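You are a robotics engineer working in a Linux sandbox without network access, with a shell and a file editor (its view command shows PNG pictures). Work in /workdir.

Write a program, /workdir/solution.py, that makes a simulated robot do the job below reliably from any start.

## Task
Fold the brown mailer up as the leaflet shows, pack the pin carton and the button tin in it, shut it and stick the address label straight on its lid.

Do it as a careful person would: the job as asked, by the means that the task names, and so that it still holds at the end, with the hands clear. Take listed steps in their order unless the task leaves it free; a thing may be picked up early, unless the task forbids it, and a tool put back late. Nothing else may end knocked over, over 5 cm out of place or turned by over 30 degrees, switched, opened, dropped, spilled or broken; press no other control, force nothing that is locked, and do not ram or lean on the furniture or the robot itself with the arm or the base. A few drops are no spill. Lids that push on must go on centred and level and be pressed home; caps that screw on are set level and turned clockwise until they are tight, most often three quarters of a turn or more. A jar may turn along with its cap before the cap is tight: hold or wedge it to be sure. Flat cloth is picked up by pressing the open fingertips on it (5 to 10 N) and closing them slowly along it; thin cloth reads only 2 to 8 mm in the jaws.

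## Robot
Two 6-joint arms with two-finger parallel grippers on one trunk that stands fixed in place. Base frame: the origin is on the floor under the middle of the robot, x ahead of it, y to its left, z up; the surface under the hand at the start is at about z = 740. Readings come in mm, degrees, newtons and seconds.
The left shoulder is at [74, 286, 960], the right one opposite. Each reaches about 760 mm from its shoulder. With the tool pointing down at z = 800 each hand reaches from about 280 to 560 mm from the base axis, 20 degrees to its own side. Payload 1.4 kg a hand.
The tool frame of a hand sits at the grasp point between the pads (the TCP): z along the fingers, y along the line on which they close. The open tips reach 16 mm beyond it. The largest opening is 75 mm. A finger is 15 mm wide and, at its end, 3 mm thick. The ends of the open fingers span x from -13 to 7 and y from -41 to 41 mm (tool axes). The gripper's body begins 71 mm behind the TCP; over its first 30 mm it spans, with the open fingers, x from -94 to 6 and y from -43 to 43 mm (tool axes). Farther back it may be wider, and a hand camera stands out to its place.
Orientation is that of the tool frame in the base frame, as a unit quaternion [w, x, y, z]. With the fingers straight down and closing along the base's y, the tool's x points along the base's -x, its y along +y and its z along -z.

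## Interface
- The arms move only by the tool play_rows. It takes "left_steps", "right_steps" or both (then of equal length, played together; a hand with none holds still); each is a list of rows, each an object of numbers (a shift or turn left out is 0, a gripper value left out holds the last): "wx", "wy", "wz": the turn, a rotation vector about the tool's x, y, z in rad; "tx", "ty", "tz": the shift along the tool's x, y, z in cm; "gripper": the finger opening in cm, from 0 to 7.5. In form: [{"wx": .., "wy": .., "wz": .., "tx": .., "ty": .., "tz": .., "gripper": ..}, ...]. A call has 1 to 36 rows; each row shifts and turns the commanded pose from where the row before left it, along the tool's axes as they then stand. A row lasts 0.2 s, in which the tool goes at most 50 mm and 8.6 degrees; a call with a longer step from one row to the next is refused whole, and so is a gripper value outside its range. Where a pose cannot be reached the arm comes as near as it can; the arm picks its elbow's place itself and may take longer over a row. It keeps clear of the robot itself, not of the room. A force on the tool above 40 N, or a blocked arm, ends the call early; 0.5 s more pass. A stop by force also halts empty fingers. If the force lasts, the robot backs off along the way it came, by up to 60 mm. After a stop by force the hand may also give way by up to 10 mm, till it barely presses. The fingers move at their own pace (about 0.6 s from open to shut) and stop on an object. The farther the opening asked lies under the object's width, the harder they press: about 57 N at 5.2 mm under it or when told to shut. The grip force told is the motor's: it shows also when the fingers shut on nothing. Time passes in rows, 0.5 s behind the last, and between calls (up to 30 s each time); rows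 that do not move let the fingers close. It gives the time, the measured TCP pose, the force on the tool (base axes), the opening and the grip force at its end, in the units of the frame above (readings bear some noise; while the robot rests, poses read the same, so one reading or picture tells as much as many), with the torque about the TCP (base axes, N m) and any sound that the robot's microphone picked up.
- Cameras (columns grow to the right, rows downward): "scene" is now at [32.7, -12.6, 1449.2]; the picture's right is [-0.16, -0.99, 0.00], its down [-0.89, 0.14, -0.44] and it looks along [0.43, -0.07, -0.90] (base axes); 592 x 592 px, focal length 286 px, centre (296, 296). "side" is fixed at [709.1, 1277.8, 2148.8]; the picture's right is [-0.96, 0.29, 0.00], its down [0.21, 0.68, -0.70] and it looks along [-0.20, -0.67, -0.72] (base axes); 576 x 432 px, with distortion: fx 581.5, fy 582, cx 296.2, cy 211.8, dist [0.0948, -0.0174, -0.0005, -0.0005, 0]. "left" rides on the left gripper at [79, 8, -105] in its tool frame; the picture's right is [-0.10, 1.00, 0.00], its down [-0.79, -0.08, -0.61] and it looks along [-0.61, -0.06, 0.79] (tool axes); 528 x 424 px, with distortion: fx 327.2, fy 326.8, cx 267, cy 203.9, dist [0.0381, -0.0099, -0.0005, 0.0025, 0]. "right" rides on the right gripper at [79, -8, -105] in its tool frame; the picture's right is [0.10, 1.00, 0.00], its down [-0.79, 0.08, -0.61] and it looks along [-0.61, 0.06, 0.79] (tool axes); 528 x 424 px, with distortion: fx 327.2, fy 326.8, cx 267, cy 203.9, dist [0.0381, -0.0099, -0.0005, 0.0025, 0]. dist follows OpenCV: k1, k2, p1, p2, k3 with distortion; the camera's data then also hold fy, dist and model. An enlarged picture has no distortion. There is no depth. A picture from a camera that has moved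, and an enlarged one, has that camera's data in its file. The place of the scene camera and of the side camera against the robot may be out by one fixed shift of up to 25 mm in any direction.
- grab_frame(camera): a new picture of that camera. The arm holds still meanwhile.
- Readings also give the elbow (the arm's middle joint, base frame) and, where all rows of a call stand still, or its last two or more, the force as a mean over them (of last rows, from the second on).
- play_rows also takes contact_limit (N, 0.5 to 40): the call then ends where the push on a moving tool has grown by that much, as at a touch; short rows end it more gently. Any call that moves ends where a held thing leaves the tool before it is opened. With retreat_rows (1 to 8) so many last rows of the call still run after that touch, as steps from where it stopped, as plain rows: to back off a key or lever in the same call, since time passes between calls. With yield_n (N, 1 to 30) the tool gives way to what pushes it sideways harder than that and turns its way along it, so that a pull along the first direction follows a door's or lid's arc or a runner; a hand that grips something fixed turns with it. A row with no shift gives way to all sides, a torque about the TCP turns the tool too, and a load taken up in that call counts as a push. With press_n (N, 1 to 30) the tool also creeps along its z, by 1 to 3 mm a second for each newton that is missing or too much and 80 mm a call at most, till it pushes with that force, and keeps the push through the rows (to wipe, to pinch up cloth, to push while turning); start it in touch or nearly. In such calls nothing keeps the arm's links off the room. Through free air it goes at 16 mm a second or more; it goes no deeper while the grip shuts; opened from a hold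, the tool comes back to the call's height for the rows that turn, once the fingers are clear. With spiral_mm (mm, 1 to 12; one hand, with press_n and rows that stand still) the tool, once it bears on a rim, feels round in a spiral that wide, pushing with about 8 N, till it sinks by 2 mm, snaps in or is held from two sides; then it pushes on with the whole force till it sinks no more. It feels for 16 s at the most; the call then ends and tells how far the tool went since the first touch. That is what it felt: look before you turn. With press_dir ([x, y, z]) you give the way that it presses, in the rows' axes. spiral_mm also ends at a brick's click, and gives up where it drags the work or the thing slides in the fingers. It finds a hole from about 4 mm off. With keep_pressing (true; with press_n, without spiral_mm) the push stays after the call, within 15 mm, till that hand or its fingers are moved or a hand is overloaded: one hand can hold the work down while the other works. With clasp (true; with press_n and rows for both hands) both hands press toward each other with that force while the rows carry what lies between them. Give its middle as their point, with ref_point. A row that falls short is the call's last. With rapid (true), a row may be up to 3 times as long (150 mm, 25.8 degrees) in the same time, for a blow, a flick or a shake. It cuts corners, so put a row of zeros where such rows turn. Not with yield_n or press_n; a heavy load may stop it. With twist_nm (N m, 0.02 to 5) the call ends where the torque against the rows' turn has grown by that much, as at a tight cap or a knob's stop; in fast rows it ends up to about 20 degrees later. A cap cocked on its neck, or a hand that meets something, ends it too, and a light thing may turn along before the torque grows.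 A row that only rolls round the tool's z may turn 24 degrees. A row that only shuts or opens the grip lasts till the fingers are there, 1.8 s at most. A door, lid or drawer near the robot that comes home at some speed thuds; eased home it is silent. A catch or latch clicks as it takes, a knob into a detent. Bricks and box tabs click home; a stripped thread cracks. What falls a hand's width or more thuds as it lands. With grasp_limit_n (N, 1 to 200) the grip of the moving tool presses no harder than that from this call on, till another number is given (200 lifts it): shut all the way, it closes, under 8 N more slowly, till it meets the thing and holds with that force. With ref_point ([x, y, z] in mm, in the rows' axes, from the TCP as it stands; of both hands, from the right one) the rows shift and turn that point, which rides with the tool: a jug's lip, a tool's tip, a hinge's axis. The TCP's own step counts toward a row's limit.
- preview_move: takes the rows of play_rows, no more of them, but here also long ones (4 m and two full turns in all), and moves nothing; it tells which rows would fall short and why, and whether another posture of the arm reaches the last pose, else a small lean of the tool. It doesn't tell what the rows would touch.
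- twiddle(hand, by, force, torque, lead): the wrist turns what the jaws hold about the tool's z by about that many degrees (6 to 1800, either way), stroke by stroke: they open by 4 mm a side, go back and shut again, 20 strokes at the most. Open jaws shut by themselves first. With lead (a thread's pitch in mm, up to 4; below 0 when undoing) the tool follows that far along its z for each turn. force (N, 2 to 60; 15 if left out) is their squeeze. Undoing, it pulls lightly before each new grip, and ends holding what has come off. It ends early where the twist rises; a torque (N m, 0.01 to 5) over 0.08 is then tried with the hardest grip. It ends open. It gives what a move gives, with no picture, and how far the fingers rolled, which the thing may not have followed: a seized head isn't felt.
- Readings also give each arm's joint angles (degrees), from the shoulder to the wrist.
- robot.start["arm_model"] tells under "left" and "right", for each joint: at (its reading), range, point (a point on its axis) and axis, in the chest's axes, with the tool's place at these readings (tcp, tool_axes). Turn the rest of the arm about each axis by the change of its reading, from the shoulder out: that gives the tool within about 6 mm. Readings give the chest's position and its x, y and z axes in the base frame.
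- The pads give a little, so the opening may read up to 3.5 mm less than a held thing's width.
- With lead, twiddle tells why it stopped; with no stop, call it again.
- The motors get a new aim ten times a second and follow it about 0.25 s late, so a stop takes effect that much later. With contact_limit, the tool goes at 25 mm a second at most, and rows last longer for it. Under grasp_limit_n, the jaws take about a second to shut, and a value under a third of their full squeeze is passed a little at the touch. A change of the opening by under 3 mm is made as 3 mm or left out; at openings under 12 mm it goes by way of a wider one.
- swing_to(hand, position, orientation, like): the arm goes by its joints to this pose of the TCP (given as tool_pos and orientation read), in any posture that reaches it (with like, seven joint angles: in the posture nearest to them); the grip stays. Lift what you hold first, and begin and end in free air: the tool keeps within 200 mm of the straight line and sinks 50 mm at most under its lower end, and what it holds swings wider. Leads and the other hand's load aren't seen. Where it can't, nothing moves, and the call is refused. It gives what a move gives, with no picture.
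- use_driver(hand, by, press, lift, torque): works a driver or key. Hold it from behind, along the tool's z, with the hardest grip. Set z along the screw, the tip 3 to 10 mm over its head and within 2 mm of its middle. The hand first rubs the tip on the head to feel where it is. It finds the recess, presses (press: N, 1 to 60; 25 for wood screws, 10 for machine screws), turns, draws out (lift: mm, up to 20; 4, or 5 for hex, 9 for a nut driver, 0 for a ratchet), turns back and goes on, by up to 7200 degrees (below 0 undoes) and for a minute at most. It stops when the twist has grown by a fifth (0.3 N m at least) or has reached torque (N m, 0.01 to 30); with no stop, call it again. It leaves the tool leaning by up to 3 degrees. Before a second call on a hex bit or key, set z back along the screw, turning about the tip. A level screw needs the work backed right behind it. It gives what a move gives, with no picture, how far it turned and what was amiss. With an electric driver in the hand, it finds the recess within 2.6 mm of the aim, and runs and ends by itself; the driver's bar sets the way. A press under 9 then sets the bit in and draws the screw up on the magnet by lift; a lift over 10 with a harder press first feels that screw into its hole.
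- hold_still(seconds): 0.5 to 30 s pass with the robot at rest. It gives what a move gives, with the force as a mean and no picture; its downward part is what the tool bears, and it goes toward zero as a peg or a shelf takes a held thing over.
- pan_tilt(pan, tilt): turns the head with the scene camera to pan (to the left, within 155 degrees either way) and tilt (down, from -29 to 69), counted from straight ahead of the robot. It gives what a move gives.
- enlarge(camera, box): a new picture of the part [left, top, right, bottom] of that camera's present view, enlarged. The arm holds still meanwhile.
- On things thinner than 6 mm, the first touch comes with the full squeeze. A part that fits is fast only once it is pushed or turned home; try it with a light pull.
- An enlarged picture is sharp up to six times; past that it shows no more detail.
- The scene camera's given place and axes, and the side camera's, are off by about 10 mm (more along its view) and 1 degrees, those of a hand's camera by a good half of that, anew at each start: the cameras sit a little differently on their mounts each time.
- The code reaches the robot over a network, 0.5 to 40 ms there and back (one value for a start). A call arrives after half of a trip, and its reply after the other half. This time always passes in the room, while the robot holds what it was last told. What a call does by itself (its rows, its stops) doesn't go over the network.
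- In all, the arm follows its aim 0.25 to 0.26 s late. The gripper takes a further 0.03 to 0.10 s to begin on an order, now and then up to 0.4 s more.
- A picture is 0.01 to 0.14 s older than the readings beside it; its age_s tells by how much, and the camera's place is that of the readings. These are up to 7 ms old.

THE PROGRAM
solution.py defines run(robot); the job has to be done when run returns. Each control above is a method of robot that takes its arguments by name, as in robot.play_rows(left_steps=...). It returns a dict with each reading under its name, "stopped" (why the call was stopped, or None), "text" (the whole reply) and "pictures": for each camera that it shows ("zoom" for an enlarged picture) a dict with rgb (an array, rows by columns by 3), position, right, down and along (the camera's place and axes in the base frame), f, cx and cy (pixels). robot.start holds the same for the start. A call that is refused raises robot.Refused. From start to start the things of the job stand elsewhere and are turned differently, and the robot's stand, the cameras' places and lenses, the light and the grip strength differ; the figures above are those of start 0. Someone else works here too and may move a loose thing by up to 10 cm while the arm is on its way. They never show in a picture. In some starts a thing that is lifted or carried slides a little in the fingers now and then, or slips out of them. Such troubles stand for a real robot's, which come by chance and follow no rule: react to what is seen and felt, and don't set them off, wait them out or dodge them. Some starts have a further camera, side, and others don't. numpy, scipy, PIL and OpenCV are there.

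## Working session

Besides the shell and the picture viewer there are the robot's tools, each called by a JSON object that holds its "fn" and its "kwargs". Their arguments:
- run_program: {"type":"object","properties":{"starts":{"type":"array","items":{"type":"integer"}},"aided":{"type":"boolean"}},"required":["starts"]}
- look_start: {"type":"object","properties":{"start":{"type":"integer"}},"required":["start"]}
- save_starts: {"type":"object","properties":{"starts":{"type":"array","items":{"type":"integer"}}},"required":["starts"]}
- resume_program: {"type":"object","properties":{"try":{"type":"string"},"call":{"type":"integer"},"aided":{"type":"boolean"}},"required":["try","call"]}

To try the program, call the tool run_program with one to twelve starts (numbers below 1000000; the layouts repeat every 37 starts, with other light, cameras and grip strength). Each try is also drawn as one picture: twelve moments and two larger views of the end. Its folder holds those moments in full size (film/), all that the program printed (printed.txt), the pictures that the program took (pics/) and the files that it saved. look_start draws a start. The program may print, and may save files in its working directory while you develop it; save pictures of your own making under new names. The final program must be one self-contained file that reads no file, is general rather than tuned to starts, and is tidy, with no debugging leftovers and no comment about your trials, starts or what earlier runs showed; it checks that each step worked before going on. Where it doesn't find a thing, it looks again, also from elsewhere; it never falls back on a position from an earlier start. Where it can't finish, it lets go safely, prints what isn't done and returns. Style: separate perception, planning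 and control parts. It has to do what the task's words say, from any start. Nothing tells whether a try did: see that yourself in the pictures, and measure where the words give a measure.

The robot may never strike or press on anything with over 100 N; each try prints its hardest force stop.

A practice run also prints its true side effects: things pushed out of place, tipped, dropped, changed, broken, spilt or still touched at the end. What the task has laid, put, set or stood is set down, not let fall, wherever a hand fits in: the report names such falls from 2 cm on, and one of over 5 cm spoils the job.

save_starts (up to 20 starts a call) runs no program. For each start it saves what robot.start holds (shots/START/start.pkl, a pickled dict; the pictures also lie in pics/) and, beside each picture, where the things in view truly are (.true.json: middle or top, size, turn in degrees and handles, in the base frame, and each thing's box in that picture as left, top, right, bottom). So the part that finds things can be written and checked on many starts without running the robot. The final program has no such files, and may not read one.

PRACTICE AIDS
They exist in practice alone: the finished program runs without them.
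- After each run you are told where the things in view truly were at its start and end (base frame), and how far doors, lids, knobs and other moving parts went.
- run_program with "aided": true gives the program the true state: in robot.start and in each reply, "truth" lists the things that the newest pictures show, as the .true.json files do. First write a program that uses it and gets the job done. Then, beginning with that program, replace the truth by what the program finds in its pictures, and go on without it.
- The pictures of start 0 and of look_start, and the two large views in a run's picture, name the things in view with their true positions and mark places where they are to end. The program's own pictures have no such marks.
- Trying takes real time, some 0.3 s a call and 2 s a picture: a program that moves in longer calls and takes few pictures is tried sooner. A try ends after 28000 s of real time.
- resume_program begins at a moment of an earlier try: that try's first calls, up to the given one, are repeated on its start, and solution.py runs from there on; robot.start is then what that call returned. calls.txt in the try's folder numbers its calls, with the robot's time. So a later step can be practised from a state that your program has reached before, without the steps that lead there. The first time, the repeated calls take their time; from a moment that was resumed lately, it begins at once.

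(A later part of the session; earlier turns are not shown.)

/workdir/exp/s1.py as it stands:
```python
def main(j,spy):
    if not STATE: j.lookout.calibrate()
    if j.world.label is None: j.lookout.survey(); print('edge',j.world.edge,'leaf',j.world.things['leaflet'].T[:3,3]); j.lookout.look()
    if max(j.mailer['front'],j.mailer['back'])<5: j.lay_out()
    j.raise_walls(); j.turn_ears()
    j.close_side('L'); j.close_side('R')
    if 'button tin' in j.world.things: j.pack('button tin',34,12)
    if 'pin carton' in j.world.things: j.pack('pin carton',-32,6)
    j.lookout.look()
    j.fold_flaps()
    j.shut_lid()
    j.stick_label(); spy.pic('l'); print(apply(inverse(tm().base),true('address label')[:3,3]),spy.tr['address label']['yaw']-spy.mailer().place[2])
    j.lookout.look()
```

```bash
cd /workdir && wc src/*.py dev/*.py exp/s1.py && cat src/e_strokes.py
```

```text
   339   1920  14046 src/a_geom.py
   157    809   6644 src/b_model.py
   341   2253  17771 src/c_see.py
   404   2692  22721 src/d_plan.py
   552   4522  33261 src/e_strokes.py
   177   1135   9890 src/f_control.py
   206    973   9708 src/g_hands.py
   175    784   8288 src/h_job.py
    10     32    341 dev/ed.py
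    47    113   3290 dev/flat.py
   134    566   9008 dev/h.py
   114    500   7914 dev/lib.py
    34    103   2309 dev/maps.py
    15     58    840 dev/mont.py
    40    132   2159 dev/off.py
    13     43    690 exp/s1.py
  2758  16635 148880 total


# =========================================================================== planning: the strokes

# Where along its crease, and how far out, a flat flap has a free edge.
EDGES = {"front": list(product((-65, -35, 35, 65), [57.6])), "back": [(-102, 55.5), (102, 55.5)]}
# Where along its crease and how far out a raised flap can be pinched, with the hand's heading and pitch.
EAR_GRIPS = [(x, 38, heading, pitch) for x, heading in ((-124, 0), (124, 180)) for pitch in (46, 50, 53)]
GRIPS = {"front": list(product((-55, 0, 55), [32], (0, 180), (0, 25, 45))) + EAR_GRIPS,
         **dict.fromkeys(("innerL", "innerR"), list(product([0], [32], (0, 180), (0, 25, 45))))}


def sprung_back(degrees):
    """What a crease keeps of a fold at which it was held for some seconds."""
    return max(0, 0.62 * (degrees - 14))


def lowest_corner(pitch, y=0.0):
    """Point of a fingertip that touches first."""
    return TIP + [np.clip(pitch, -6.5, 6.5), y, 0]


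def over_flap(degrees, radius, x=0.0):
    """Point of a crease's frame that lies on the flap when it is folded that far."""
    return np.array([x, radius * cosd(degrees), radius * sind(degrees)])


def presses(mailer, within, force=18):
    """Ways to hold the mailer down with the fingertips; it turns the less the nearer to its middle they are."""
    spots = mirrored([(50, -15), (50, 15), (128, -25), (128, 0), (128, 25), (180, 0)]) + [(0, y) for y in (-70, 0, 80, 150)]
    blank, strokes = Mailer(mailer.place), []
    for (x, y), heading, pitch in product(spots, range(0, 360, 20), (8, 22, 36)):
        R, tip = attitude(heading, pitch), lowest_corner(pitch)
        if abs(x) < within and blank.distances(np.array([x, y, 0]))[mailer.flat].min() <= 0:
            def at(z, back=0):
                return tool_at(np.array([x, y, z]) - back * R[:, 2], R, tip)
            above, on = Step(at(25, 50), 0, 25), Step(at(1), 0, 5)
            strokes.append(Stroke([above, Step(at(14), 0, 20), on, on._replace(force=-force * EZ, foot=tip)],
                                  [on, Step(at(12), 0, 8), above], [x, y, 0], (), -np.hypot(x, y) / 3))
    return roomy(strokes, mailer, 6)


def side_grips(mailer, held=None):
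    """Ways to hold the mailer by a finished side wall, in another shape if that is given."""
    strokes, held = [], held or mailer
    for (letter, x), heading, pitch in product((("L", -89.9), ("R", 89.9)), (90, -90), (0, 15, 28, 40)):
        if mailer.side_is_home(letter):
            R = attitude(heading, pitch)
            above, on = (tool_at(np.array([x, -10, 34]) - back * R[:, 2], R) for back in (85, 0))
            tipped = held.folded("base") @ on
            foot = apply(inverse(tipped), [93.3 * np.sign(held["heel"]), 0, 0])
            strokes.append(Stroke([Step(above, 36), Step(on, 36, exact=True), Step(on, 0, wait=0.2),
                                   Step(tipped, 0, force=-4 * EZ, foot=foot, shape=held)],
                                  [Step(on, 0), Step(on, 36, wait=0.2), Step(above, 36)], (), side_panels(letter), 10))
    return roomy(strokes, mailer)


def rim_presses(mailer):
    """Ways to hold the mailer down by the top of a side wall, clear of the lid's wings."""
    strokes = []
    for (letter, x), heading, pitch, lean in product((("L", -89), ("R", 89)), (90, -90), (0, 15, 30, 42), (17, 23)):
        R = turn(EY, lean * np.sign(x)) @ attitude(heading, pitch)
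        above, near, on = (Step(tool_at(np.array([x, -18, z]) - back * R[:, 2], R, lowest_corner(pitch)), 0)
                           for z, back in ((70, 60), (66, 0), (60, 0)))
        work = [above, near._replace(exact=True), on._replace(pace=3), on._replace(pace=5, force=-10 * EZ)]
        strokes.append(Stroke(work, [on._replace(pace=5), near, above], [x, -18, 0], side_panels(letter), -lean))
    return roomy(strokes, mailer.but(lid=60), 1)


def with_holds(mailer, strokes, within=150):
    """The strokes, and the ways in which the other hand can hold the mailer without meeting what they fold."""
    def room(step, shape):
        balls, moved = Arm.hand_balls(step.pose[None], step.opening)[0], gap(shape.frames, mailer.frames)[1] > 0.01
        return np.min(shape.distances(balls)[moved] - Arm.RADII[:len(balls)], initial=500)

    shapes = {step.shape for stroke in strokes[:1] for step in stroke.steps if step.shape}
    holds = side_grips(mailer) + presses(mailer, within)
    return strokes, [hold for hold in holds if all(room(hold.work[-1], shape) > 8 for shape in shapes)]


def firm_spots(mailer):
    """The mailer with its low sides pressed flat, and the points at which it can then be pressed on."""
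    low = [name for letter in "LR" if mailer.slope("inner" + letter) < 16 for name in side_panels(letter)[:3]]
    mailer = mailer.but(**dict.fromkeys(low, 0))
    half = [(62, 0), (122, 0), (182, 0), (115, -80), (115, 80), (45, -80), (45, 100), (100, 170), (40, 235)]
    spots = np.c_[mirrored(half), np.ones(2 * len(half))]
    return mailer, spots[mailer.distances(spots)[mailer.flat].min(0) < 2]


def hovering(poses):
    return frame(25 * EZ) @ poses @ frame(-50 * EZ)


def dragging(poses, force=9):
    """The stroke of one of two hands that slide the mailer; all but the last three steps of its leave are the slide."""
    def at(pose, pull=0):
        return Step(pose, 0, 5 + 6 * np.any(pull), force=force * (TABLE_FRICTION * pull - EZ), foot=lowest_corner(90))
    pulls = unit(np.gradient(poses[:, :3] @ np.r_[TIP, 1], axis=0))
    work = [Step(hovering(poses[0]), 0), Step(frame(14 * EZ) @ poses[0], 0, 20), Step(poses[0], 0, 5), at(poses[0])]
    slide = [at(pose, pull) for pose, pull in zip(poses, pulls)] + [at(poses[-1])]
    return Stroke(work, slide + [Step(frame(6 * EZ) @ poses[-1], 0, 8), Step(hovering(poses[-1]), 0, 25)])


def lid_holds(mailer):
    """Ways to hold the shut mailer under two fingertips."""
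    strokes = []
    for heading, pitch in product(range(0, 360, 20), (7, 22, 36)):
        above, near, on = (Step(tool_at(z * EZ, attitude(heading, pitch), lowest_corner(pitch)), 64, pace)
                           for z, pace in ((115, 15), (68, 15), (58, 4)))
        strokes.append(Stroke([above, near, on, on._replace(force=-7 * EZ)], [on, above], (), ["lid"]))
    return strokes


def handles(mailer):
    """Ways in which one hand can take hold of the mailer to move it."""
    if mailer["lid"] > 85:
        return lid_holds(mailer)
    return wall_holds(mailer, mailer.but(front=max(mailer["front"], 86))) if mailer["front"] > 60 else []


def towing(grip, moves):
    """The stroke of a hand that takes hold of the mailer and leads it through some moves."""
    held = grip.work[-1]._replace(pace=10)
    poses = moves @ held.pose
    if held.opening:
        pulls = TABLE_FRICTION * norm(held.force) * unit(np.gradient(poses[:, :3, 3], axis=0))
        tow = [held._replace(pose=pose, force=held.force + pull) for pose, pull in zip(poses, pulls)]
    else:
        tow = [held._replace(pose=frame(1.5 * EZ) @ pose, force=None) for pose in poses]
    return Stroke(grip.work + tow, [step._replace(pose=moves[-1] @ step.pose) for step in grip.leave])


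def lifts(mailer, name, tops=(58, 50, 42, 34)):
    """Ways to raise a low flap: one fingertip stands at its crease, the other takes its edge, and the hand rolls."""
    C, now = mailer.crease(name), max(mailer[name], 0)
    if name == "back":
        tops = [min(68, 74 - now)]  # with a low back wall the lid's weight would tip the mailer
    strokes = []
    for (x, length), heading, pitch, top in product(EDGES[name], (0, 180), (0, 10, 18), tops):
        span, inner = length * cosd(now) + 2, -cosd(heading) / 2
        if name == "back" and x * inner > 0:
            x += np.sign(x) * 0.6 * now  # a finger widens upward, and must not meet the lid

        def at(roll, z, opening, y=-3):
            R = turn(EX, roll) @ attitude(heading, pitch)
            return C @ tool_at(np.array([x, y, z]), R, lowest_corner(pitch, inner * opening))

        def rolled(roll, press, squeeze, wait=0, share=1):
            return Step(at(roll, 1.4, span), span - 12, 6, wait, squeeze, -press * C[:3, :3] @ [0, 0.1, 1],
                        lowest_corner(pitch, inner * span * share), shape=mailer.but(**{name: now + roll + 3}))
        wide, loose, kept = span + 9, min(75, span + 16), mailer.but(**{name: sprung_back(now + top + 4)})
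        work = [Step(at(-2.8, 60, wide, -6), wide), Step(at(-2.8, 6, wide, -6), wide, 20, exact=True),
                Step(at(-2.8, 1, wide, -6), wide, 3), rolled(-2.8, 20, 14, 0, 0.7)._replace(opening=wide),
                rolled(-2.8, 20, 14, 0.6, 0.7), rolled(0, 18, 14), rolled(3, 17, 14), rolled(min(top - 5, 28), 17, 14),
                rolled((top + min(top, 28)) / 2, 17, 8), rolled(top, 16, 8, 7)]
        rest = max(0, kept[name] - now - 3)
        leave = [rolled(rest, 12, 8), rolled(rest, 4, 200, 0.6)._replace(opening=loose, pose=at(rest, 1.4, loose)),
                 Step(at(rest, 25, loose), loose, 8, shape=kept), Step(at(0, 75, loose), loose, 20, shape=kept)]
        if name == "back":  # a pat on the side wall, in case the mailer has tipped onto its lid
            leave += [Step(at(0, z, 0, -40), 0, pace, shape=kept) for z, pace in ((70, 20), (0, 9), (10, 4), (70, 20))]
        strokes.append(Stroke(work, leave, apply(C, [x, -3, 0]), hanging_on(name), top - pitch / 2))
    return roomy(strokes, mailer)


def front_folds(mailer, tops=(59, 52, 45)):
    """Ways to fold the half raised front wall over: upright fingers shut on it, and the hand rolls."""
    C, strokes = mailer.crease("front"), []
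    for x, heading, pitch, top in product((-60, -25, 25, 60), (0, 180), (0, 12, 24), tops):
        def at(roll, z, opening, y=0, **options):
            tip = lowest_corner(pitch, -cosd(heading) * opening / 2)
            return Step(C @ frame(x * EX, turn(EX, roll)) @ tool_at(np.array([0, y, z]), attitude(heading, pitch), tip), opening, **options)

        def rolled(roll, **options):
            press = np.interp(roll, [0, 45, 59], [1, 3, 7])
            return at(roll, 15, 0, force=-press * EZ, shape=mailer.but(front=90 + roll), **options)
        wide, kept = min(75, 58 * cosd(mailer["front"]) + 24), mailer.but(front=sprung_back(90 + top))
        work = [at(0, 75, wide, -10), at(0, 15, wide, -10, exact=True), at(0, 15, 0, pace=3, wait=0.4, shape=mailer.but(front=90)),
                rolled(top / 2), rolled(top, wait=9)]
        leave = [rolled(top / 2), rolled(0), at(0, 15, 34, -8, shape=kept, wait=0.4), at(0, 75, 34, -8, shape=kept)]
        strokes.append(Stroke(work, leave, apply(C, [x, -3, 0]), hanging_on("front"), 2 * top - pitch / 4))
    return roomy(strokes, mailer)


def pats(mailer):
    """Ways to set the base of a mailer that has tipped onto its lid down again."""
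    level, strokes = mailer.but(rear=0), []
    for x, heading, pitch in product((-175, 175), range(0, 360, 30), (8, 25)):
        high, low = (Step(tool_at(np.array([x, 12, z]), attitude(heading, pitch), lowest_corner(pitch)), 0, 8, shape=level) for z in (75, 0))
        strokes.append(Stroke([high, low._replace(wait=1.5)], [high], [x, 12, 0]))
    return roomy(strokes, mailer, 6)


def gripped(mailer, name):
    """The mailer once a flap is between shut fingers, which cannot lie as low as the flap can."""
    return mailer.but(**{name: mailer[name] + max(0, 33 - mailer.slope(name))})


def pinches(mailer, name, course, way_back, wait=0, press=0, merit=0):
    """Ways to take a flap by its faces and to lead the mailer through the shapes of a course and of the way back."""
    first = gripped(mailer, name)
    under = 57 * sind(first[name] - mailer[name]) + np.interp(first.slope(name), [33, 70], [7, 12]) + 2 * abs(mailer["heel"])
    nearest = ((under + 3) * cosd(first.slope(name)) + 1 - first.crease(name)[2, 3]) / sind(first.slope(name))
    reach = 90 if any(abs(mailer[each]) > 15 for each in hanging_on(name)[1:] if "ear" in each) else 140
    strokes = []
    for x, radius, heading, pitch in (grip for grip in GRIPS[name] if abs(grip[0]) < reach):
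        radius = max(radius, nearest + 7 * sind(pitch))

        def at(shape, opening, back=0, **options):
            angle = shape[name]
            R = turn(EX, angle - 90) @ attitude(heading, pitch)
            spot = over_flap(angle, radius, x) + over_flap(angle + 90, max(0, opening / 2 - under)) - back * R[:, 2]
            return Step(shape.crease(name) @ tool_at(spot, R), opening, shape=shape, **options)
        work = [at(first, under + 16, 70)._replace(shape=mailer), at(first, under + 16, exact=True), at(first, 0, wait=0.2)]
        work += [at(shape, 0, force=-press * EZ if press else None) for shape in course]
        work[-1] = work[-1]._replace(wait=wait)
        if course[-1]["heel"]:
            work[-1] = work[-1]._replace(foot=apply(inverse(work[-1].pose), [93.3 * np.sign(course[-1]["heel"]), -54, 0]))
        leave = [at(shape, 0) for shape in way_back]
        leave += [leave[-1]._replace(opening=26, wait=0.2), leave[-1]._replace(opening=30, pose=leave[-1].pose @ frame(-70 * EZ))]
        strokes.append(Stroke(work, leave, (), hanging_on(name), merit))
    return roomy(strokes, mailer)


def wall_pushes(mailer, name, top):
    """Ways to push a lifted wall over with the shut fingertips; the back wall is at first pushed by a wing.

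    To stay upright a wall has to be pressed well past the angle at which its ears meet the side walls.
    """
    now, kept = mailer[name], min(max(sprung_back(top), mailer[name] + 6), 88)
    rising = np.r_[np.arange(now, min(top, 136), 14), [angle for angle in (137, 144) if angle < top], top]
    angles = np.r_[rising, np.arange(min(top - 12, 137), kept, -14), kept]
    shapes, C, last = [mailer.but(**{name: angle}) for angle in angles], mailer.crease(name), len(rising) - 1
    normals = np.array([C[:3, :3] @ over_flap(angle + 90, 1) for angle in angles])
    forces = np.outer(np.interp(angles, [134, 144, 152], [0, 11, 21]), -EZ)
    over, strokes = np.interp(angles, [92, 134], [0, 1]), []
    ends = (-40, 40) if name == "back" else (-68, -24, 24, 68)
    for end, heading, lean, twist in product(ends, range(0, 360, 15), (45, 58, 72), range(0, 360, 30)):
        start = np.array([110 * np.sign(end), 108] if name == "back" else [end, 47])
        spots = [apply(C, over_flap(angle, out, x)) for angle, (x, out) in
                 zip(angles, start + np.outer(over, [end, 47] - start))]
< truncated lines 259-316 >
...i] + rise * (EZ - R[i, :, 2]) / 2, R[i])
            return Step(pose, 0, force=forces[i], shape=shapes[i], **options)
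        if facing[0, 2] > -0.4 and facing[last, 2] > 0:
            work = [at(0, 20, 70), at(0, 20, exact=True)] + [at(i) for i in range(last)] + [at(last, wait=wait)]
            leave = [at(i) for i in range(last + 1, len(shapes) - 1)] + [at(-1, 7), at(-1, 9, 70)]
            strokes.append(Stroke(work, leave, (), hanging_on(name), top / 2 - swing / 10))
    return roomy(strokes, mailer, 6)


def ear_pushes(mailer, name):
    """Ways to turn an ear in, wholly or by half. Pushed high up, it would bend its wall in and jam on the card below."""
    def low(step):
        balls, radii = Arm.hand_balls(step.pose[None], 0)[0, Arm.FINGERS], Arm.RADII[Arm.FINGERS]
        return (step.shape.distances(balls)[among([name])][0] > radii)[balls[:, 2] > 34].all()
    spot = (-12 * np.sign(mailer.crease(name)[2, 0]), 37)
    strokes = [stroke for top in (145, 90) if top > mailer[name] + 60 for stroke in pushes(mailer, name, top, spot, top / 24, 7)]
    return with_holds(mailer, [stroke for stroke in strokes
                               if all(low(step) for step in stroke.work if 5 < step.shape[name] < 50)])


def roll_overs(mailer, letter):
    """Ways to roll a raised side over the ears and to press it home, while the other hand keeps the front upright.

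    The leading fingertip rides on the inner wall; the trailing one comes to lie outside the outer wall.
    """
    holds, mailer = wall_holds(mailer, mailer.but(front=91)), mailer.but(front=91)
    side, (outer, top, inner) = 1 if letter == "R" else -1, side_panels(letter)[:3]
    now, curl = mailer[outer], mailer[top] + mailer[inner]

    def riding(upright, curled, roll, off=CARD / 2, out=190):
        more = max(0, curled - curl)
        bend = min(90, mailer[top] + 0.7 * more)
        shape = mailer.but(**{outer: upright, top: bend, inner: curl + more - bend})
        x, _, z = apply(shape.folded(inner), [side * out, 0, -off]) * [side, 1, 1]
        opening = (4 - (x - 93.3) * sind(upright) + z * cosd(upright)) / sind(upright + roll)
        return x, z, roll, np.clip(opening, 45, 70), shape

    def scooping(upright, radius, roll, off):
        _, x, z = over_flap(upright, radius) + over_flap(upright - 90, off) + over_flap(180 - roll, 75)
        return 93.3 + x, z, roll, 75, mailer.but(**{outer: upright})

    if curl < 78:
        way = [riding(now, 0, 40, 40, 225), riding(now, 0, 40, 18), riding(now + 8, curl + 22, 40),
               riding(75, curl + 22, 40), riding(90, curl + 28, 38), riding(90, max(80, curl + 28), 33)]
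    else:
        roll = np.clip(90 - now, 30, 55)
        way = [scooping(now, 115, roll, 8), scooping(now, 36, roll, 7), scooping(72, 46, 38, 1), scooping(90, 44, 38, 2)]
    way.append(riding(90, max(115, curl + 10), 20, out=196))
    way += [(x, z, 0, opening, mailer.but(**{outer: 90, top: 90, inner: angle}))
            for x, z, opening, angle in ((62, 26, 35, 52), (63, 8, 33, 66))]
    home, strokes = mailer.but(**{outer: 90, top: 90, inner: 90}), []
    for pitch in (26, 34, 42):
        def at(x, z, roll, opening, shape=home, press=0, **options):
            R = attitude(90, pitch, side * roll)
            tip = lowest_corner(pitch, side * opening / 2)
            return Step(tool_at(np.array([side * x, -4, z]), R, tip), opening, force=-press * EZ, foot=tip, shape=shape,
                        **options)
        work = [at(*way[0]), at(*way[1], exact=True)] + [at(*row, pace=8) for row in way[2:-1]] + [at(*way[-1], pace=8, wait=3)]
        work.append(at(86.9, 12, 0, 6, pace=5, wait=0.2))
        for snug in (8, 8.5, 7.5):  # sliding down the double wall draws the tabs into their slots
            work += [at(81.9, 12, 0, 16, wait=0.2), at(81.9, 16, 0, 16), at(89.9 - snug / 2, 16, 0, snug, wait=0.2),
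                     at(89.9 - snug / 2, 14, 0, snug, press=27, pace=8), at(89.9 - snug / 2, 6, 0, snug)]
        leave = [at(79.9, 10, 0, 20, wait=0.2), at(58, 16, 0, 60), at(52, 85, 0, 75)]
        strokes.append(Stroke(work, leave, [side * 85, 0, 0], side_panels(letter)))
    return roomy(strokes, mailer), holds


def astride_lid(shape, side, pitch, spot, opening, back=0, **options):
    """A step in which the fingers lie astride the lid's side; spot is between their tips, against the right wing's crease."""
    R = turn(EX, -90) @ attitude(90 + 90 * side, pitch)
    point = (np.array(spot) + 82.3 * EX) * [side, 1, 1] - back * R[:, 2]
    return Step(shape.folded("lid") @ tool_at(point, R, TIP - 5 * EX), opening, shape=shape, **options)


def wing_folds(mailer, letter, wait=8):
    """Ways to lay a wing flat on the lid: one fingertip leads it round, the other stays behind the lid, and they shut."""
    name, side = "wing" + letter, 1 if letter == "R" else -1
    over, flat, kept = (mailer.but(**{name: angle}) for angle in (120, 171, 100))
    strokes = []
    for pitch, y in product((42, 50, 58, 66), (168, 178)):
        def at(shape, off=0, back=0, **options):
            angle = shape[name]
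            _, x, z = over_flap(angle, 35) + over_flap(angle - 90, off + CARD / 2) - max(0, 4 * cosd(angle)) * EZ
            behind = max(np.interp(angle, [80, 110], [7, CARD / 2]) + off / 3, 14 - z)
            return astride_lid(shape, side, pitch, (x, y, (z - behind) / 2), z + behind, back, **options)
        work = [at(mailer, 12, 60), at(mailer, 12, exact=True), at(mailer, pace=5)]
        work += [at(shape, pace=5, force=shape.folded(name)[:3, 2] * (shape[name] < 130) * 1.8)
                 for shape in mailer.towards(over, 6) + over.towards(flat, 2)]
        work.append(at(flat, wait=wait)._replace(opening=0))
        leave = [at(shape, pace=8) for shape in flat.towards(kept, 4)] + [at(kept, 8), at(kept, 12, 60)]
        strokes.append(Stroke(work, leave, (), [name, "lid"]))
    return roomy(strokes, mailer)


def lid_grips(mailer, letter):
    """Ways to hold the upright lid, and by it the mailer, at one side."""
    name, side, strokes = "wing" + letter, 1 if letter == "R" else -1, []
    if mailer[name] > 12:
        return wing_folds(mailer, letter, 0.2)
    for pitch, y in product((50, 58, 66), (150, 165)):
        def at(opening, back=0, **options):
            return astride_lid(mailer, side, pitch, (-20, y, 0), opening, back, **options)
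        strokes.append(Stroke([at(36, 95), at(36, exact=True), at(0, wait=0.4)], [at(30, wait=0.4), at(30, 95)], (), [name, "lid"]))
    return roomy(strokes, mailer)


def tuck_folds(mailer, top):
    """Ways to push the tuck flap over while the other hand keeps the lid upright."""
    strokes = [stroke for x in (-45, 45) for stroke in pushes(mailer, "tuck", top, (x, 40), 7)]
    return strokes, lid_grips(mailer, "L") + lid_grips(mailer, "R")


def tuck_ins(mailer):
    """Ways to lower the lid astride its front crease; the leading fingertip guides the tuck flap behind the front wall.

    The trailing fingertip first loads the lid's spring, so that the lid does not give way when the flap is bent.
    """
    lid, tuck, strokes = mailer["lid"], mailer["tuck"], []
    for heading, pitch in product((0, 180), (10, 25, 40, 50)):
        def step(shape, spot, finger, opening, roll=0, pace=5, **options):
            tip = lowest_corner(pitch, -finger * cosd(heading) * opening / 2)
            R = turn(EX, roll) @ attitude(heading, pitch)
            return Step(tool_at(spot + 10 * cosd(heading) * EX, R, tip), opening, pace, foot=tip, shape=shape, **options)

        def lowering(lid, off=0, up=0, **options):
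            shape = mailer.but(lid=lid)
            spot = apply(shape.folded("lid"), [0, 199, -CARD / 2]) + off * EY + up * EZ
            return step(shape, spot, -1, 75, pace=8, **options)

        def guiding(lid, tuck, radius, **options):
            shape, roll = mailer.but(lid=lid, tuck=tuck), np.interp(lid, [40, 60], [0, 8])
            spot = apply(shape.folded("tuck"), [0, 216.6 + radius, -CARD / 2])
            force = shape.folded("tuck")[:3, 2] * (tuck - mailer["tuck"]) / 20
            return step(shape, spot, 1, min(75, (radius * sind(tuck) + CARD) / cosd(lid - roll)), roll, 4, force=force, **options)
        work = [lowering(lid, 6, 60), lowering(lid, 6, exact=True)] + [lowering(angle) for angle in np.linspace(lid, 52, 4)]
        work += [guiding(54, angle, 41) for angle in np.linspace(tuck, 104, 4)]
        work += [guiding(55, 112, 37, wait=0.6), guiding(63, 112, 30), guiding(73, 110, 21, wait=0.6)]
        on = step(mailer.but(lid=91, tuck=88), np.array([0, -24, 58]), -1, 50, 15, 6)
        work += [on, on._replace(force=-10 * EZ, wait=4)]
        leave = [on, on._replace(opening=75, wait=0.4), on._replace(opening=75, pose=frame(70 * EZ) @ on.pose)]
        strokes.append(Stroke(work, leave, [0, -30, 0], ["lid", "tuck"]))
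    return roomy(strokes, mailer), rim_presses(mailer)


def lid_presses(mailer):
    """Ways to press the lid home."""
    shut, strokes = mailer.but(lid=91, tuck=89), []
    for heading, pitch in product(range(0, 360, 30), (10, 25)):
        def at(shape, up=0, **options):
            spot = apply(shape.folded("lid"), [0, 200, -CARD / 2]) + up * EZ
            return Step(tool_at(spot, attitude(heading, pitch), lowest_corner(pitch)), 0, 6, shape=shape, **options)
        work = [at(mailer, 60), at(mailer, 10)] + [at(shape) for shape in mailer.towards(shut, 3)]
        strokes.append(Stroke(work + [at(shut, force=-14 * EZ, wait=8)], [at(shut), at(shut, 70)], [0, -34, 0], ["lid"]))
    return roomy(strokes, mailer)


def item_grip(pitch, heading=0):
    """Tool frame, against an item's middle, in which the fingers lie against its long sides."""
    return tool_at(np.array([-5 * cosd(heading), 0, -4.5]), attitude(heading, pitch), lowest_corner(pitch))


def item_picks(mailer, item, pitch, squeeze):
    """Ways to pick an item up such that the hand fits between the mailer's front and its lid."""
    strokes, T = [], inverse(mailer.base) @ item.T
    for heading in (0, 180):
        def at(up, opening, **options):
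            return Step(frame(up * EZ) @ T @ item_grip(pitch, heading), opening, **options)
        work = [at(60, 75), at(24, 75, exact=True), at(0, 75, pace=6), at(0, 0, squeeze=squeeze, wait=1.6)]
        strokes.append(Stroke(work, [at(22, 0, squeeze=squeeze, pace=6)]))
    return strokes


def item_drops(mailer, grip, width, squeeze, x):
    """Ways to set a held item down lengthwise on the mailer's floor."""
    strokes = []
    for yaw in (90, -90):
        def at(up, opening=0, aside=0, **options):
            spot = [x - aside * np.sign(x), 2.5 - max(0, up - 70) / 2, CARD / 2 + ITEM_HEIGHT / 2 + up]
            return Step(frame(spot, turn(EZ, yaw)) @ grip, opening or width, squeeze=squeeze, **options)
        work = [at(95), at(66, exact=True), at(10, pace=8), at(-1, pace=3)]
        strokes.append(Stroke(work, [at(0, width + 7, 1, wait=0.6), at(24, width + 7, 1, pace=6), at(95, width + 7, 8)], [x, 0, 0],
                              side_panels("R" if x > 0 else "L")))
    return roomy(strokes, mailer)


def item_slides(mailer, item, shift):
    """Ways to slide an item over the table under two fingertips."""
    strokes, T = [], inverse(mailer.base)
    for heading, pitch in product(range(0, 360, 30), (7, 25, 42)):
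        def at(share, up, press=0, pull=0, pace=8):
            tip, force = lowest_corner(pitch), press * (pull * unit(shift) - EZ)
            pose = tool_at(item.T[:3, 3] + share * shift + (ITEM_HEIGHT / 2 + up) * EZ, attitude(heading, pitch), tip)
            return Step(T @ pose, 24, pace, force=T[:3, :3] @ force, foot=tip)
        work = [at(0, 50), at(0, 8)._replace(exact=True), at(0, 0, 4, pace=3), at(0, 0, 4, 0.5), at(1, 0, 4, 0.5), at(1, 0, 4)]
        strokes.append(Stroke(work, [at(1, 0), at(1, 50)]))
    return strokes


LABEL_FREE = 73  # how far the label stands out of the fingers
LABEL_GRIPS = list(product((0, -15, 15, -30, 30, -45, 45), (1, -1)))  # degrees off the label's length, and which finger is on top


def label_grip(along, up, dip, swing, flip):
    """Tool frame, against the flat label, that holds its near end dipping towards the far end."""
    return tool_at(np.array([18 * sind(swing), along, up]), turn(EX, -dip) @ turn(EZ, swing) @ np.c_[flip * EX, -flip * EZ, EY])


def peeled(length, dip, *grip):
    """Tool frame at which so much of the label is off what it sticks to."""
    return label_grip(LABEL[1] / 2 - LABEL_FREE + length * (1 - cosd(dip)), length * sind(dip), dip, *grip)


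def label_picks(mailer, label, grip):
    """Ways to take the label by the end that stands out of its feeder, and to peel it off."""
    strokes, T = [], inverse(mailer.base) @ label
    for dip in (20, 32, 44, 54, 62):
        def at(length, opening, back=0, **options):
            return Step(T @ peeled(length, dip, *grip) @ frame(-back * EZ), opening, **options)
        work = [at(0, 30, 45), at(0, 30, 18, exact=True), at(0, 30, pace=5, exact=True), at(0, 0, wait=1.2)]
        strokes.append(Stroke(work, [at(length, 0, pace=4) for length in (80, 110)], merit=-abs(dip - 35) / 2))
    return strokes


def label_seat(mailer):
    """Frame of the label on the lid, as on the leaflet."""
    return mailer.folded("lid") @ frame([20, 165.5, -CARD / 2], turn(EX, 180))


def label_lays(mailer, grip, askew=np.eye(4)):
    """Ways to roll the label onto the lid from its far end on; askew is how the tool sits off the meant grip."""
    strokes = []
    for dip in (24, 32, 40):
        def at(pose, opening=0, shift=(0, 0, 0), **options):
            return Step(label_seat(mailer) @ frame(shift) @ pose @ askew @ frame(-grip[1] * opening / 2 * EY), opening, **options)
        first = label_grip(LABEL[1] / 2 - LABEL_FREE * cosd(dip + 6), LABEL_FREE * sind(dip + 6), dip, *grip)
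        work = [at(first, shift=40 * EZ), at(first, shift=7 * EZ, exact=True), at(first, pace=2)]
        work += [at(peeled(length, dip, *grip), pace=4) for length in (60, 35, 14)]
        leave = [at(peeled(14, dip, *grip), 14, (0, -back, up), pace=pace, wait=wait)
                 for back, up, pace, wait in ((0, 0, 2, 0.8), (24, 0, 2, 0), (50, 30, 8, 0))]
        strokes.append(Stroke(work, leave, (), ["lid"], -dip / 2 - abs(grip[0]) / 2))
    return strokes


def label_dabs(mailer, spots):
    """Ways to press the label on at some spots, one after the other."""
    strokes = []
    for heading, pitch in product(range(0, 360, 20), (15, 30, 45)):
        def at(spot, up, **options):
            pose = tool_at(apply(label_seat(mailer), [*spot, up]), attitude(heading, pitch), lowest_corner(pitch))
            return Step(pose, 0, 6, **options)
        work = [at(spots[0], 50)]
        for spot in spots:
            work += [at(spot, 8), at(spot, 0), at(spot, 0, force=-7 * EZ, wait=0.2), at(spot, 0), at(spot, 8)]
        strokes.append(Stroke(work[:-2], work[-2:] + [at(spots[-1], 50)], (), ["lid"]))
    return strokes
```

```bash
cd /workdir && cat src/b_model.py
```

```text
# =========================================================================== the things of the job

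TABLE = 740.0
TABLE_FRICTION = 0.62
CARD = 2.8
CREASE_SPRING = 0.0115  # N mm for each degree and each mm of a crease's length
ITEM_HEIGHT = 17.0
ITEMS = {"pin carton": (90, 52), "button tin": (80, 50)}
LABEL = (60, 85)
FEEDER_HEIGHT = 75.0


def mirrored(half):
    return half + [(-x, y) for x, y in reversed(half)]


def blank_panels():
    """The flat blank, x to its right and y to its back: name -> (parent, point on the crease, outward, outline)."""
    panels = {
        "base": (None, (0, 0), (0, 1), mirrored([(93.3, -54), (93.3, 54)])),
        "front": ("base", (0, -54), (0, -1),
                  mirrored([(3, -101), (8, -104), (11, -111.6), (89.9, -111.6), (89.9, -54)])),
        "back": ("base", (0, 54), (0, 1), mirrored([(89.9, 54), (89.9, 112)])),
        "lid": ("back", (0, 112), (0, 1), mirrored([(82.3, 112), (82.3, 216.6)])),
        "tuck": ("lid", (0, 216.6), (0, 1),
                 mirrored([(77.5, 216.6), (77.5, 247), (75.7, 256), (70.5, 263.5), (63, 267.5), (55, 268.7)])),
    }
    ear = [(89.9, 57.6), (137, 57.6), (140.3, 61), (140.3, 95), (115, 108.7), (89.9, 110.2)]
    for letter, s in (("R", 1), ("L", -1)):
        sided = {
            "outer": ("base", (93.3, 0), [(93.3, -55.6), (151.2, -55.6), (151.2, 55.6), (93.3, 55.6)]),
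            "top": ("outer" + letter, (151.2, 0), [(151.2, -51.5), (158.1, -51.3), (158.1, 51.3), (151.2, 51.5)]),
            "inner": ("top" + letter, (158.1, 0), [(158.1, -51.3), (215.2, -49), (215.2, 49), (158.1, 51.3)]),
            "back_ear": ("back", (89.9, 83), ear),
            "front_ear": ("front", (89.9, -83), [(x, -y) for x, y in reversed(ear)]),
            "wing": ("lid", (82.3, 164), [(82.3, 115.5), (92, 117.1), (100, 121.1), (108, 127.3), (118, 138.6),
                                          (131.4, 158), (131.4, 193.3), (82.3, 210.6)]),
        }
        for name, (parent, (x, y), outline) in sided.items():
            panels[name + letter] = (parent, (s * x, y), (s, 0), [(s * a, b) for a, b in outline][::s])
    return {name: (parent, np.r_[point, 0.0], np.r_[outward, 0.0], np.c_[outline, np.zeros(len(outline))])
            for name, (parent, point, outward, outline) in panels.items()}


PANELS = blank_panels()
HULLS = {name: outline[cv2.convexHull(outline[:, :2].astype(np.float32), returnPoints=False).ravel()]
         for name, (_, _, _, outline) in PANELS.items()}
BOUNDS = np.stack([np.pad(bounds(hull), ((12 - len(hull), 0), (0, 0)), "edge") for hull in HULLS.values()], 1)


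def among(names):
    """For each panel, whether it is one of the names."""
    return np.array([name in names for name in PANELS])


def hanging_on(name):
    """A panel and all that turn with it."""
    return [name] + [each for child in PANELS if PANELS[child][0] == name for each in hanging_on(child)]


def crease_length(name):
    _, _, outward, outline = PANELS[name]
    return np.ptp(outline @ np.cross(outward, EZ))


def side_panels(letter):
    return [name + letter for name in ("outer", "top", "inner", "front_ear", "back_ear")]


class Mailer:
    """Where the mailer lies (x, y, yaw) and how far each crease is folded (degrees).

    Beside the creases, heel is how far the base is tipped to its right, and rear how far to its back.
    """

    def __init__(self, place, **folds):
        self.place = np.array(place, float)
        self.folds = {**dict.fromkeys([*PANELS, "heel", "rear"], 0.0), **folds}
        self.base = level_frame(self.place, TABLE + CARD / 2)
        self.known = {"base": about(93.3 * np.sign(self["heel"]) * EX, EY, self["heel"]) @ about(54 * EY, -EX, self["rear"])}

    def __getitem__(self, name):
        return self.folds[name]

    def but(self, place=None, **folds):
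        return Mailer(self.place if place is None else place, **{**self.folds, **folds})

    def towards(self, other, count):
        """Shapes that lead in equal steps to another one."""
        return [self.but(**{name: self[name] + (other[name] - self[name]) * (i + 1) / count for name in self.folds})
                for i in range(count)]

    def slope(self, name):
        """Degrees between a panel and the table."""
        return np.degrees(np.arccos(np.clip(self.folded(name)[2, 2], -1, 1)))

    def folded(self, name):
        """Frame that takes a panel's points from the flat blank to where they are against the base."""
        if name not in self.known:
            parent, point, outward, _ = PANELS[name]
            self.known[name] = self.folded(parent) @ about(point, [outward[1], -outward[0], 0], self[name])
        return self.known[name]

    def crease(self, name):
        """Frame on a panel's crease, against the base: x along it, y where the panel lies unfolded, z inward."""
        parent, point, outward, _ = PANELS[name]
        return self.folded(parent) @ frame(point, np.c_[[outward[1], -outward[0], 0], outward, EZ])

    @cached_property
    def frames(self):
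        return np.array([self.folded(name) for name in PANELS])

    @cached_property
    def planes(self):
        return np.einsum("kpi,pij->kpj", BOUNDS, np.linalg.inv(self.frames))

    @cached_property
    def own_corners(self):
        return np.vstack([apply(self.folded(name), hull) for name, hull in HULLS.items()])

    @property
    def corners(self):
        return apply(self.base, self.own_corners)

    @cached_property
    def flat(self):
        """For each panel, whether it lies on the table."""
        return np.array([abs(hull @ T[2, :3] + T[2, 3]).max() < 8 for T, hull in zip(self.frames, HULLS.values())])

    def distances(self, points):
        """For each panel, how far points that are given against the base lie from it."""
        return outside(self.planes, CARD, points)

    def distance(self, points):
        return self.distances(apply(inverse(self.base), points)).min(0)

    def side_is_home(self, letter):
        return self["outer" + letter] > 80 and self["top" + letter] + self["inner" + letter] > 168

    def holds(self, item):
        corners = apply(inverse(self.base) @ item.T, item.outline)
        return (np.abs(corners) < [90, 58, 45]).all()


class World:
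    """What is known of the table and of the things on it."""

    def __init__(self):
        self.mailer = self.label = None
        self.things = {"leaflet": Prism(frame([800, 0, 890]), rectangle(340, 900), 300)}
        self.edge = np.array([1, 0, -330.0])

    def on_table(self, points):
        """How far points lie behind the table's near edge."""
        return points[..., :2] @ self.edge[:2] + self.edge[2]
```

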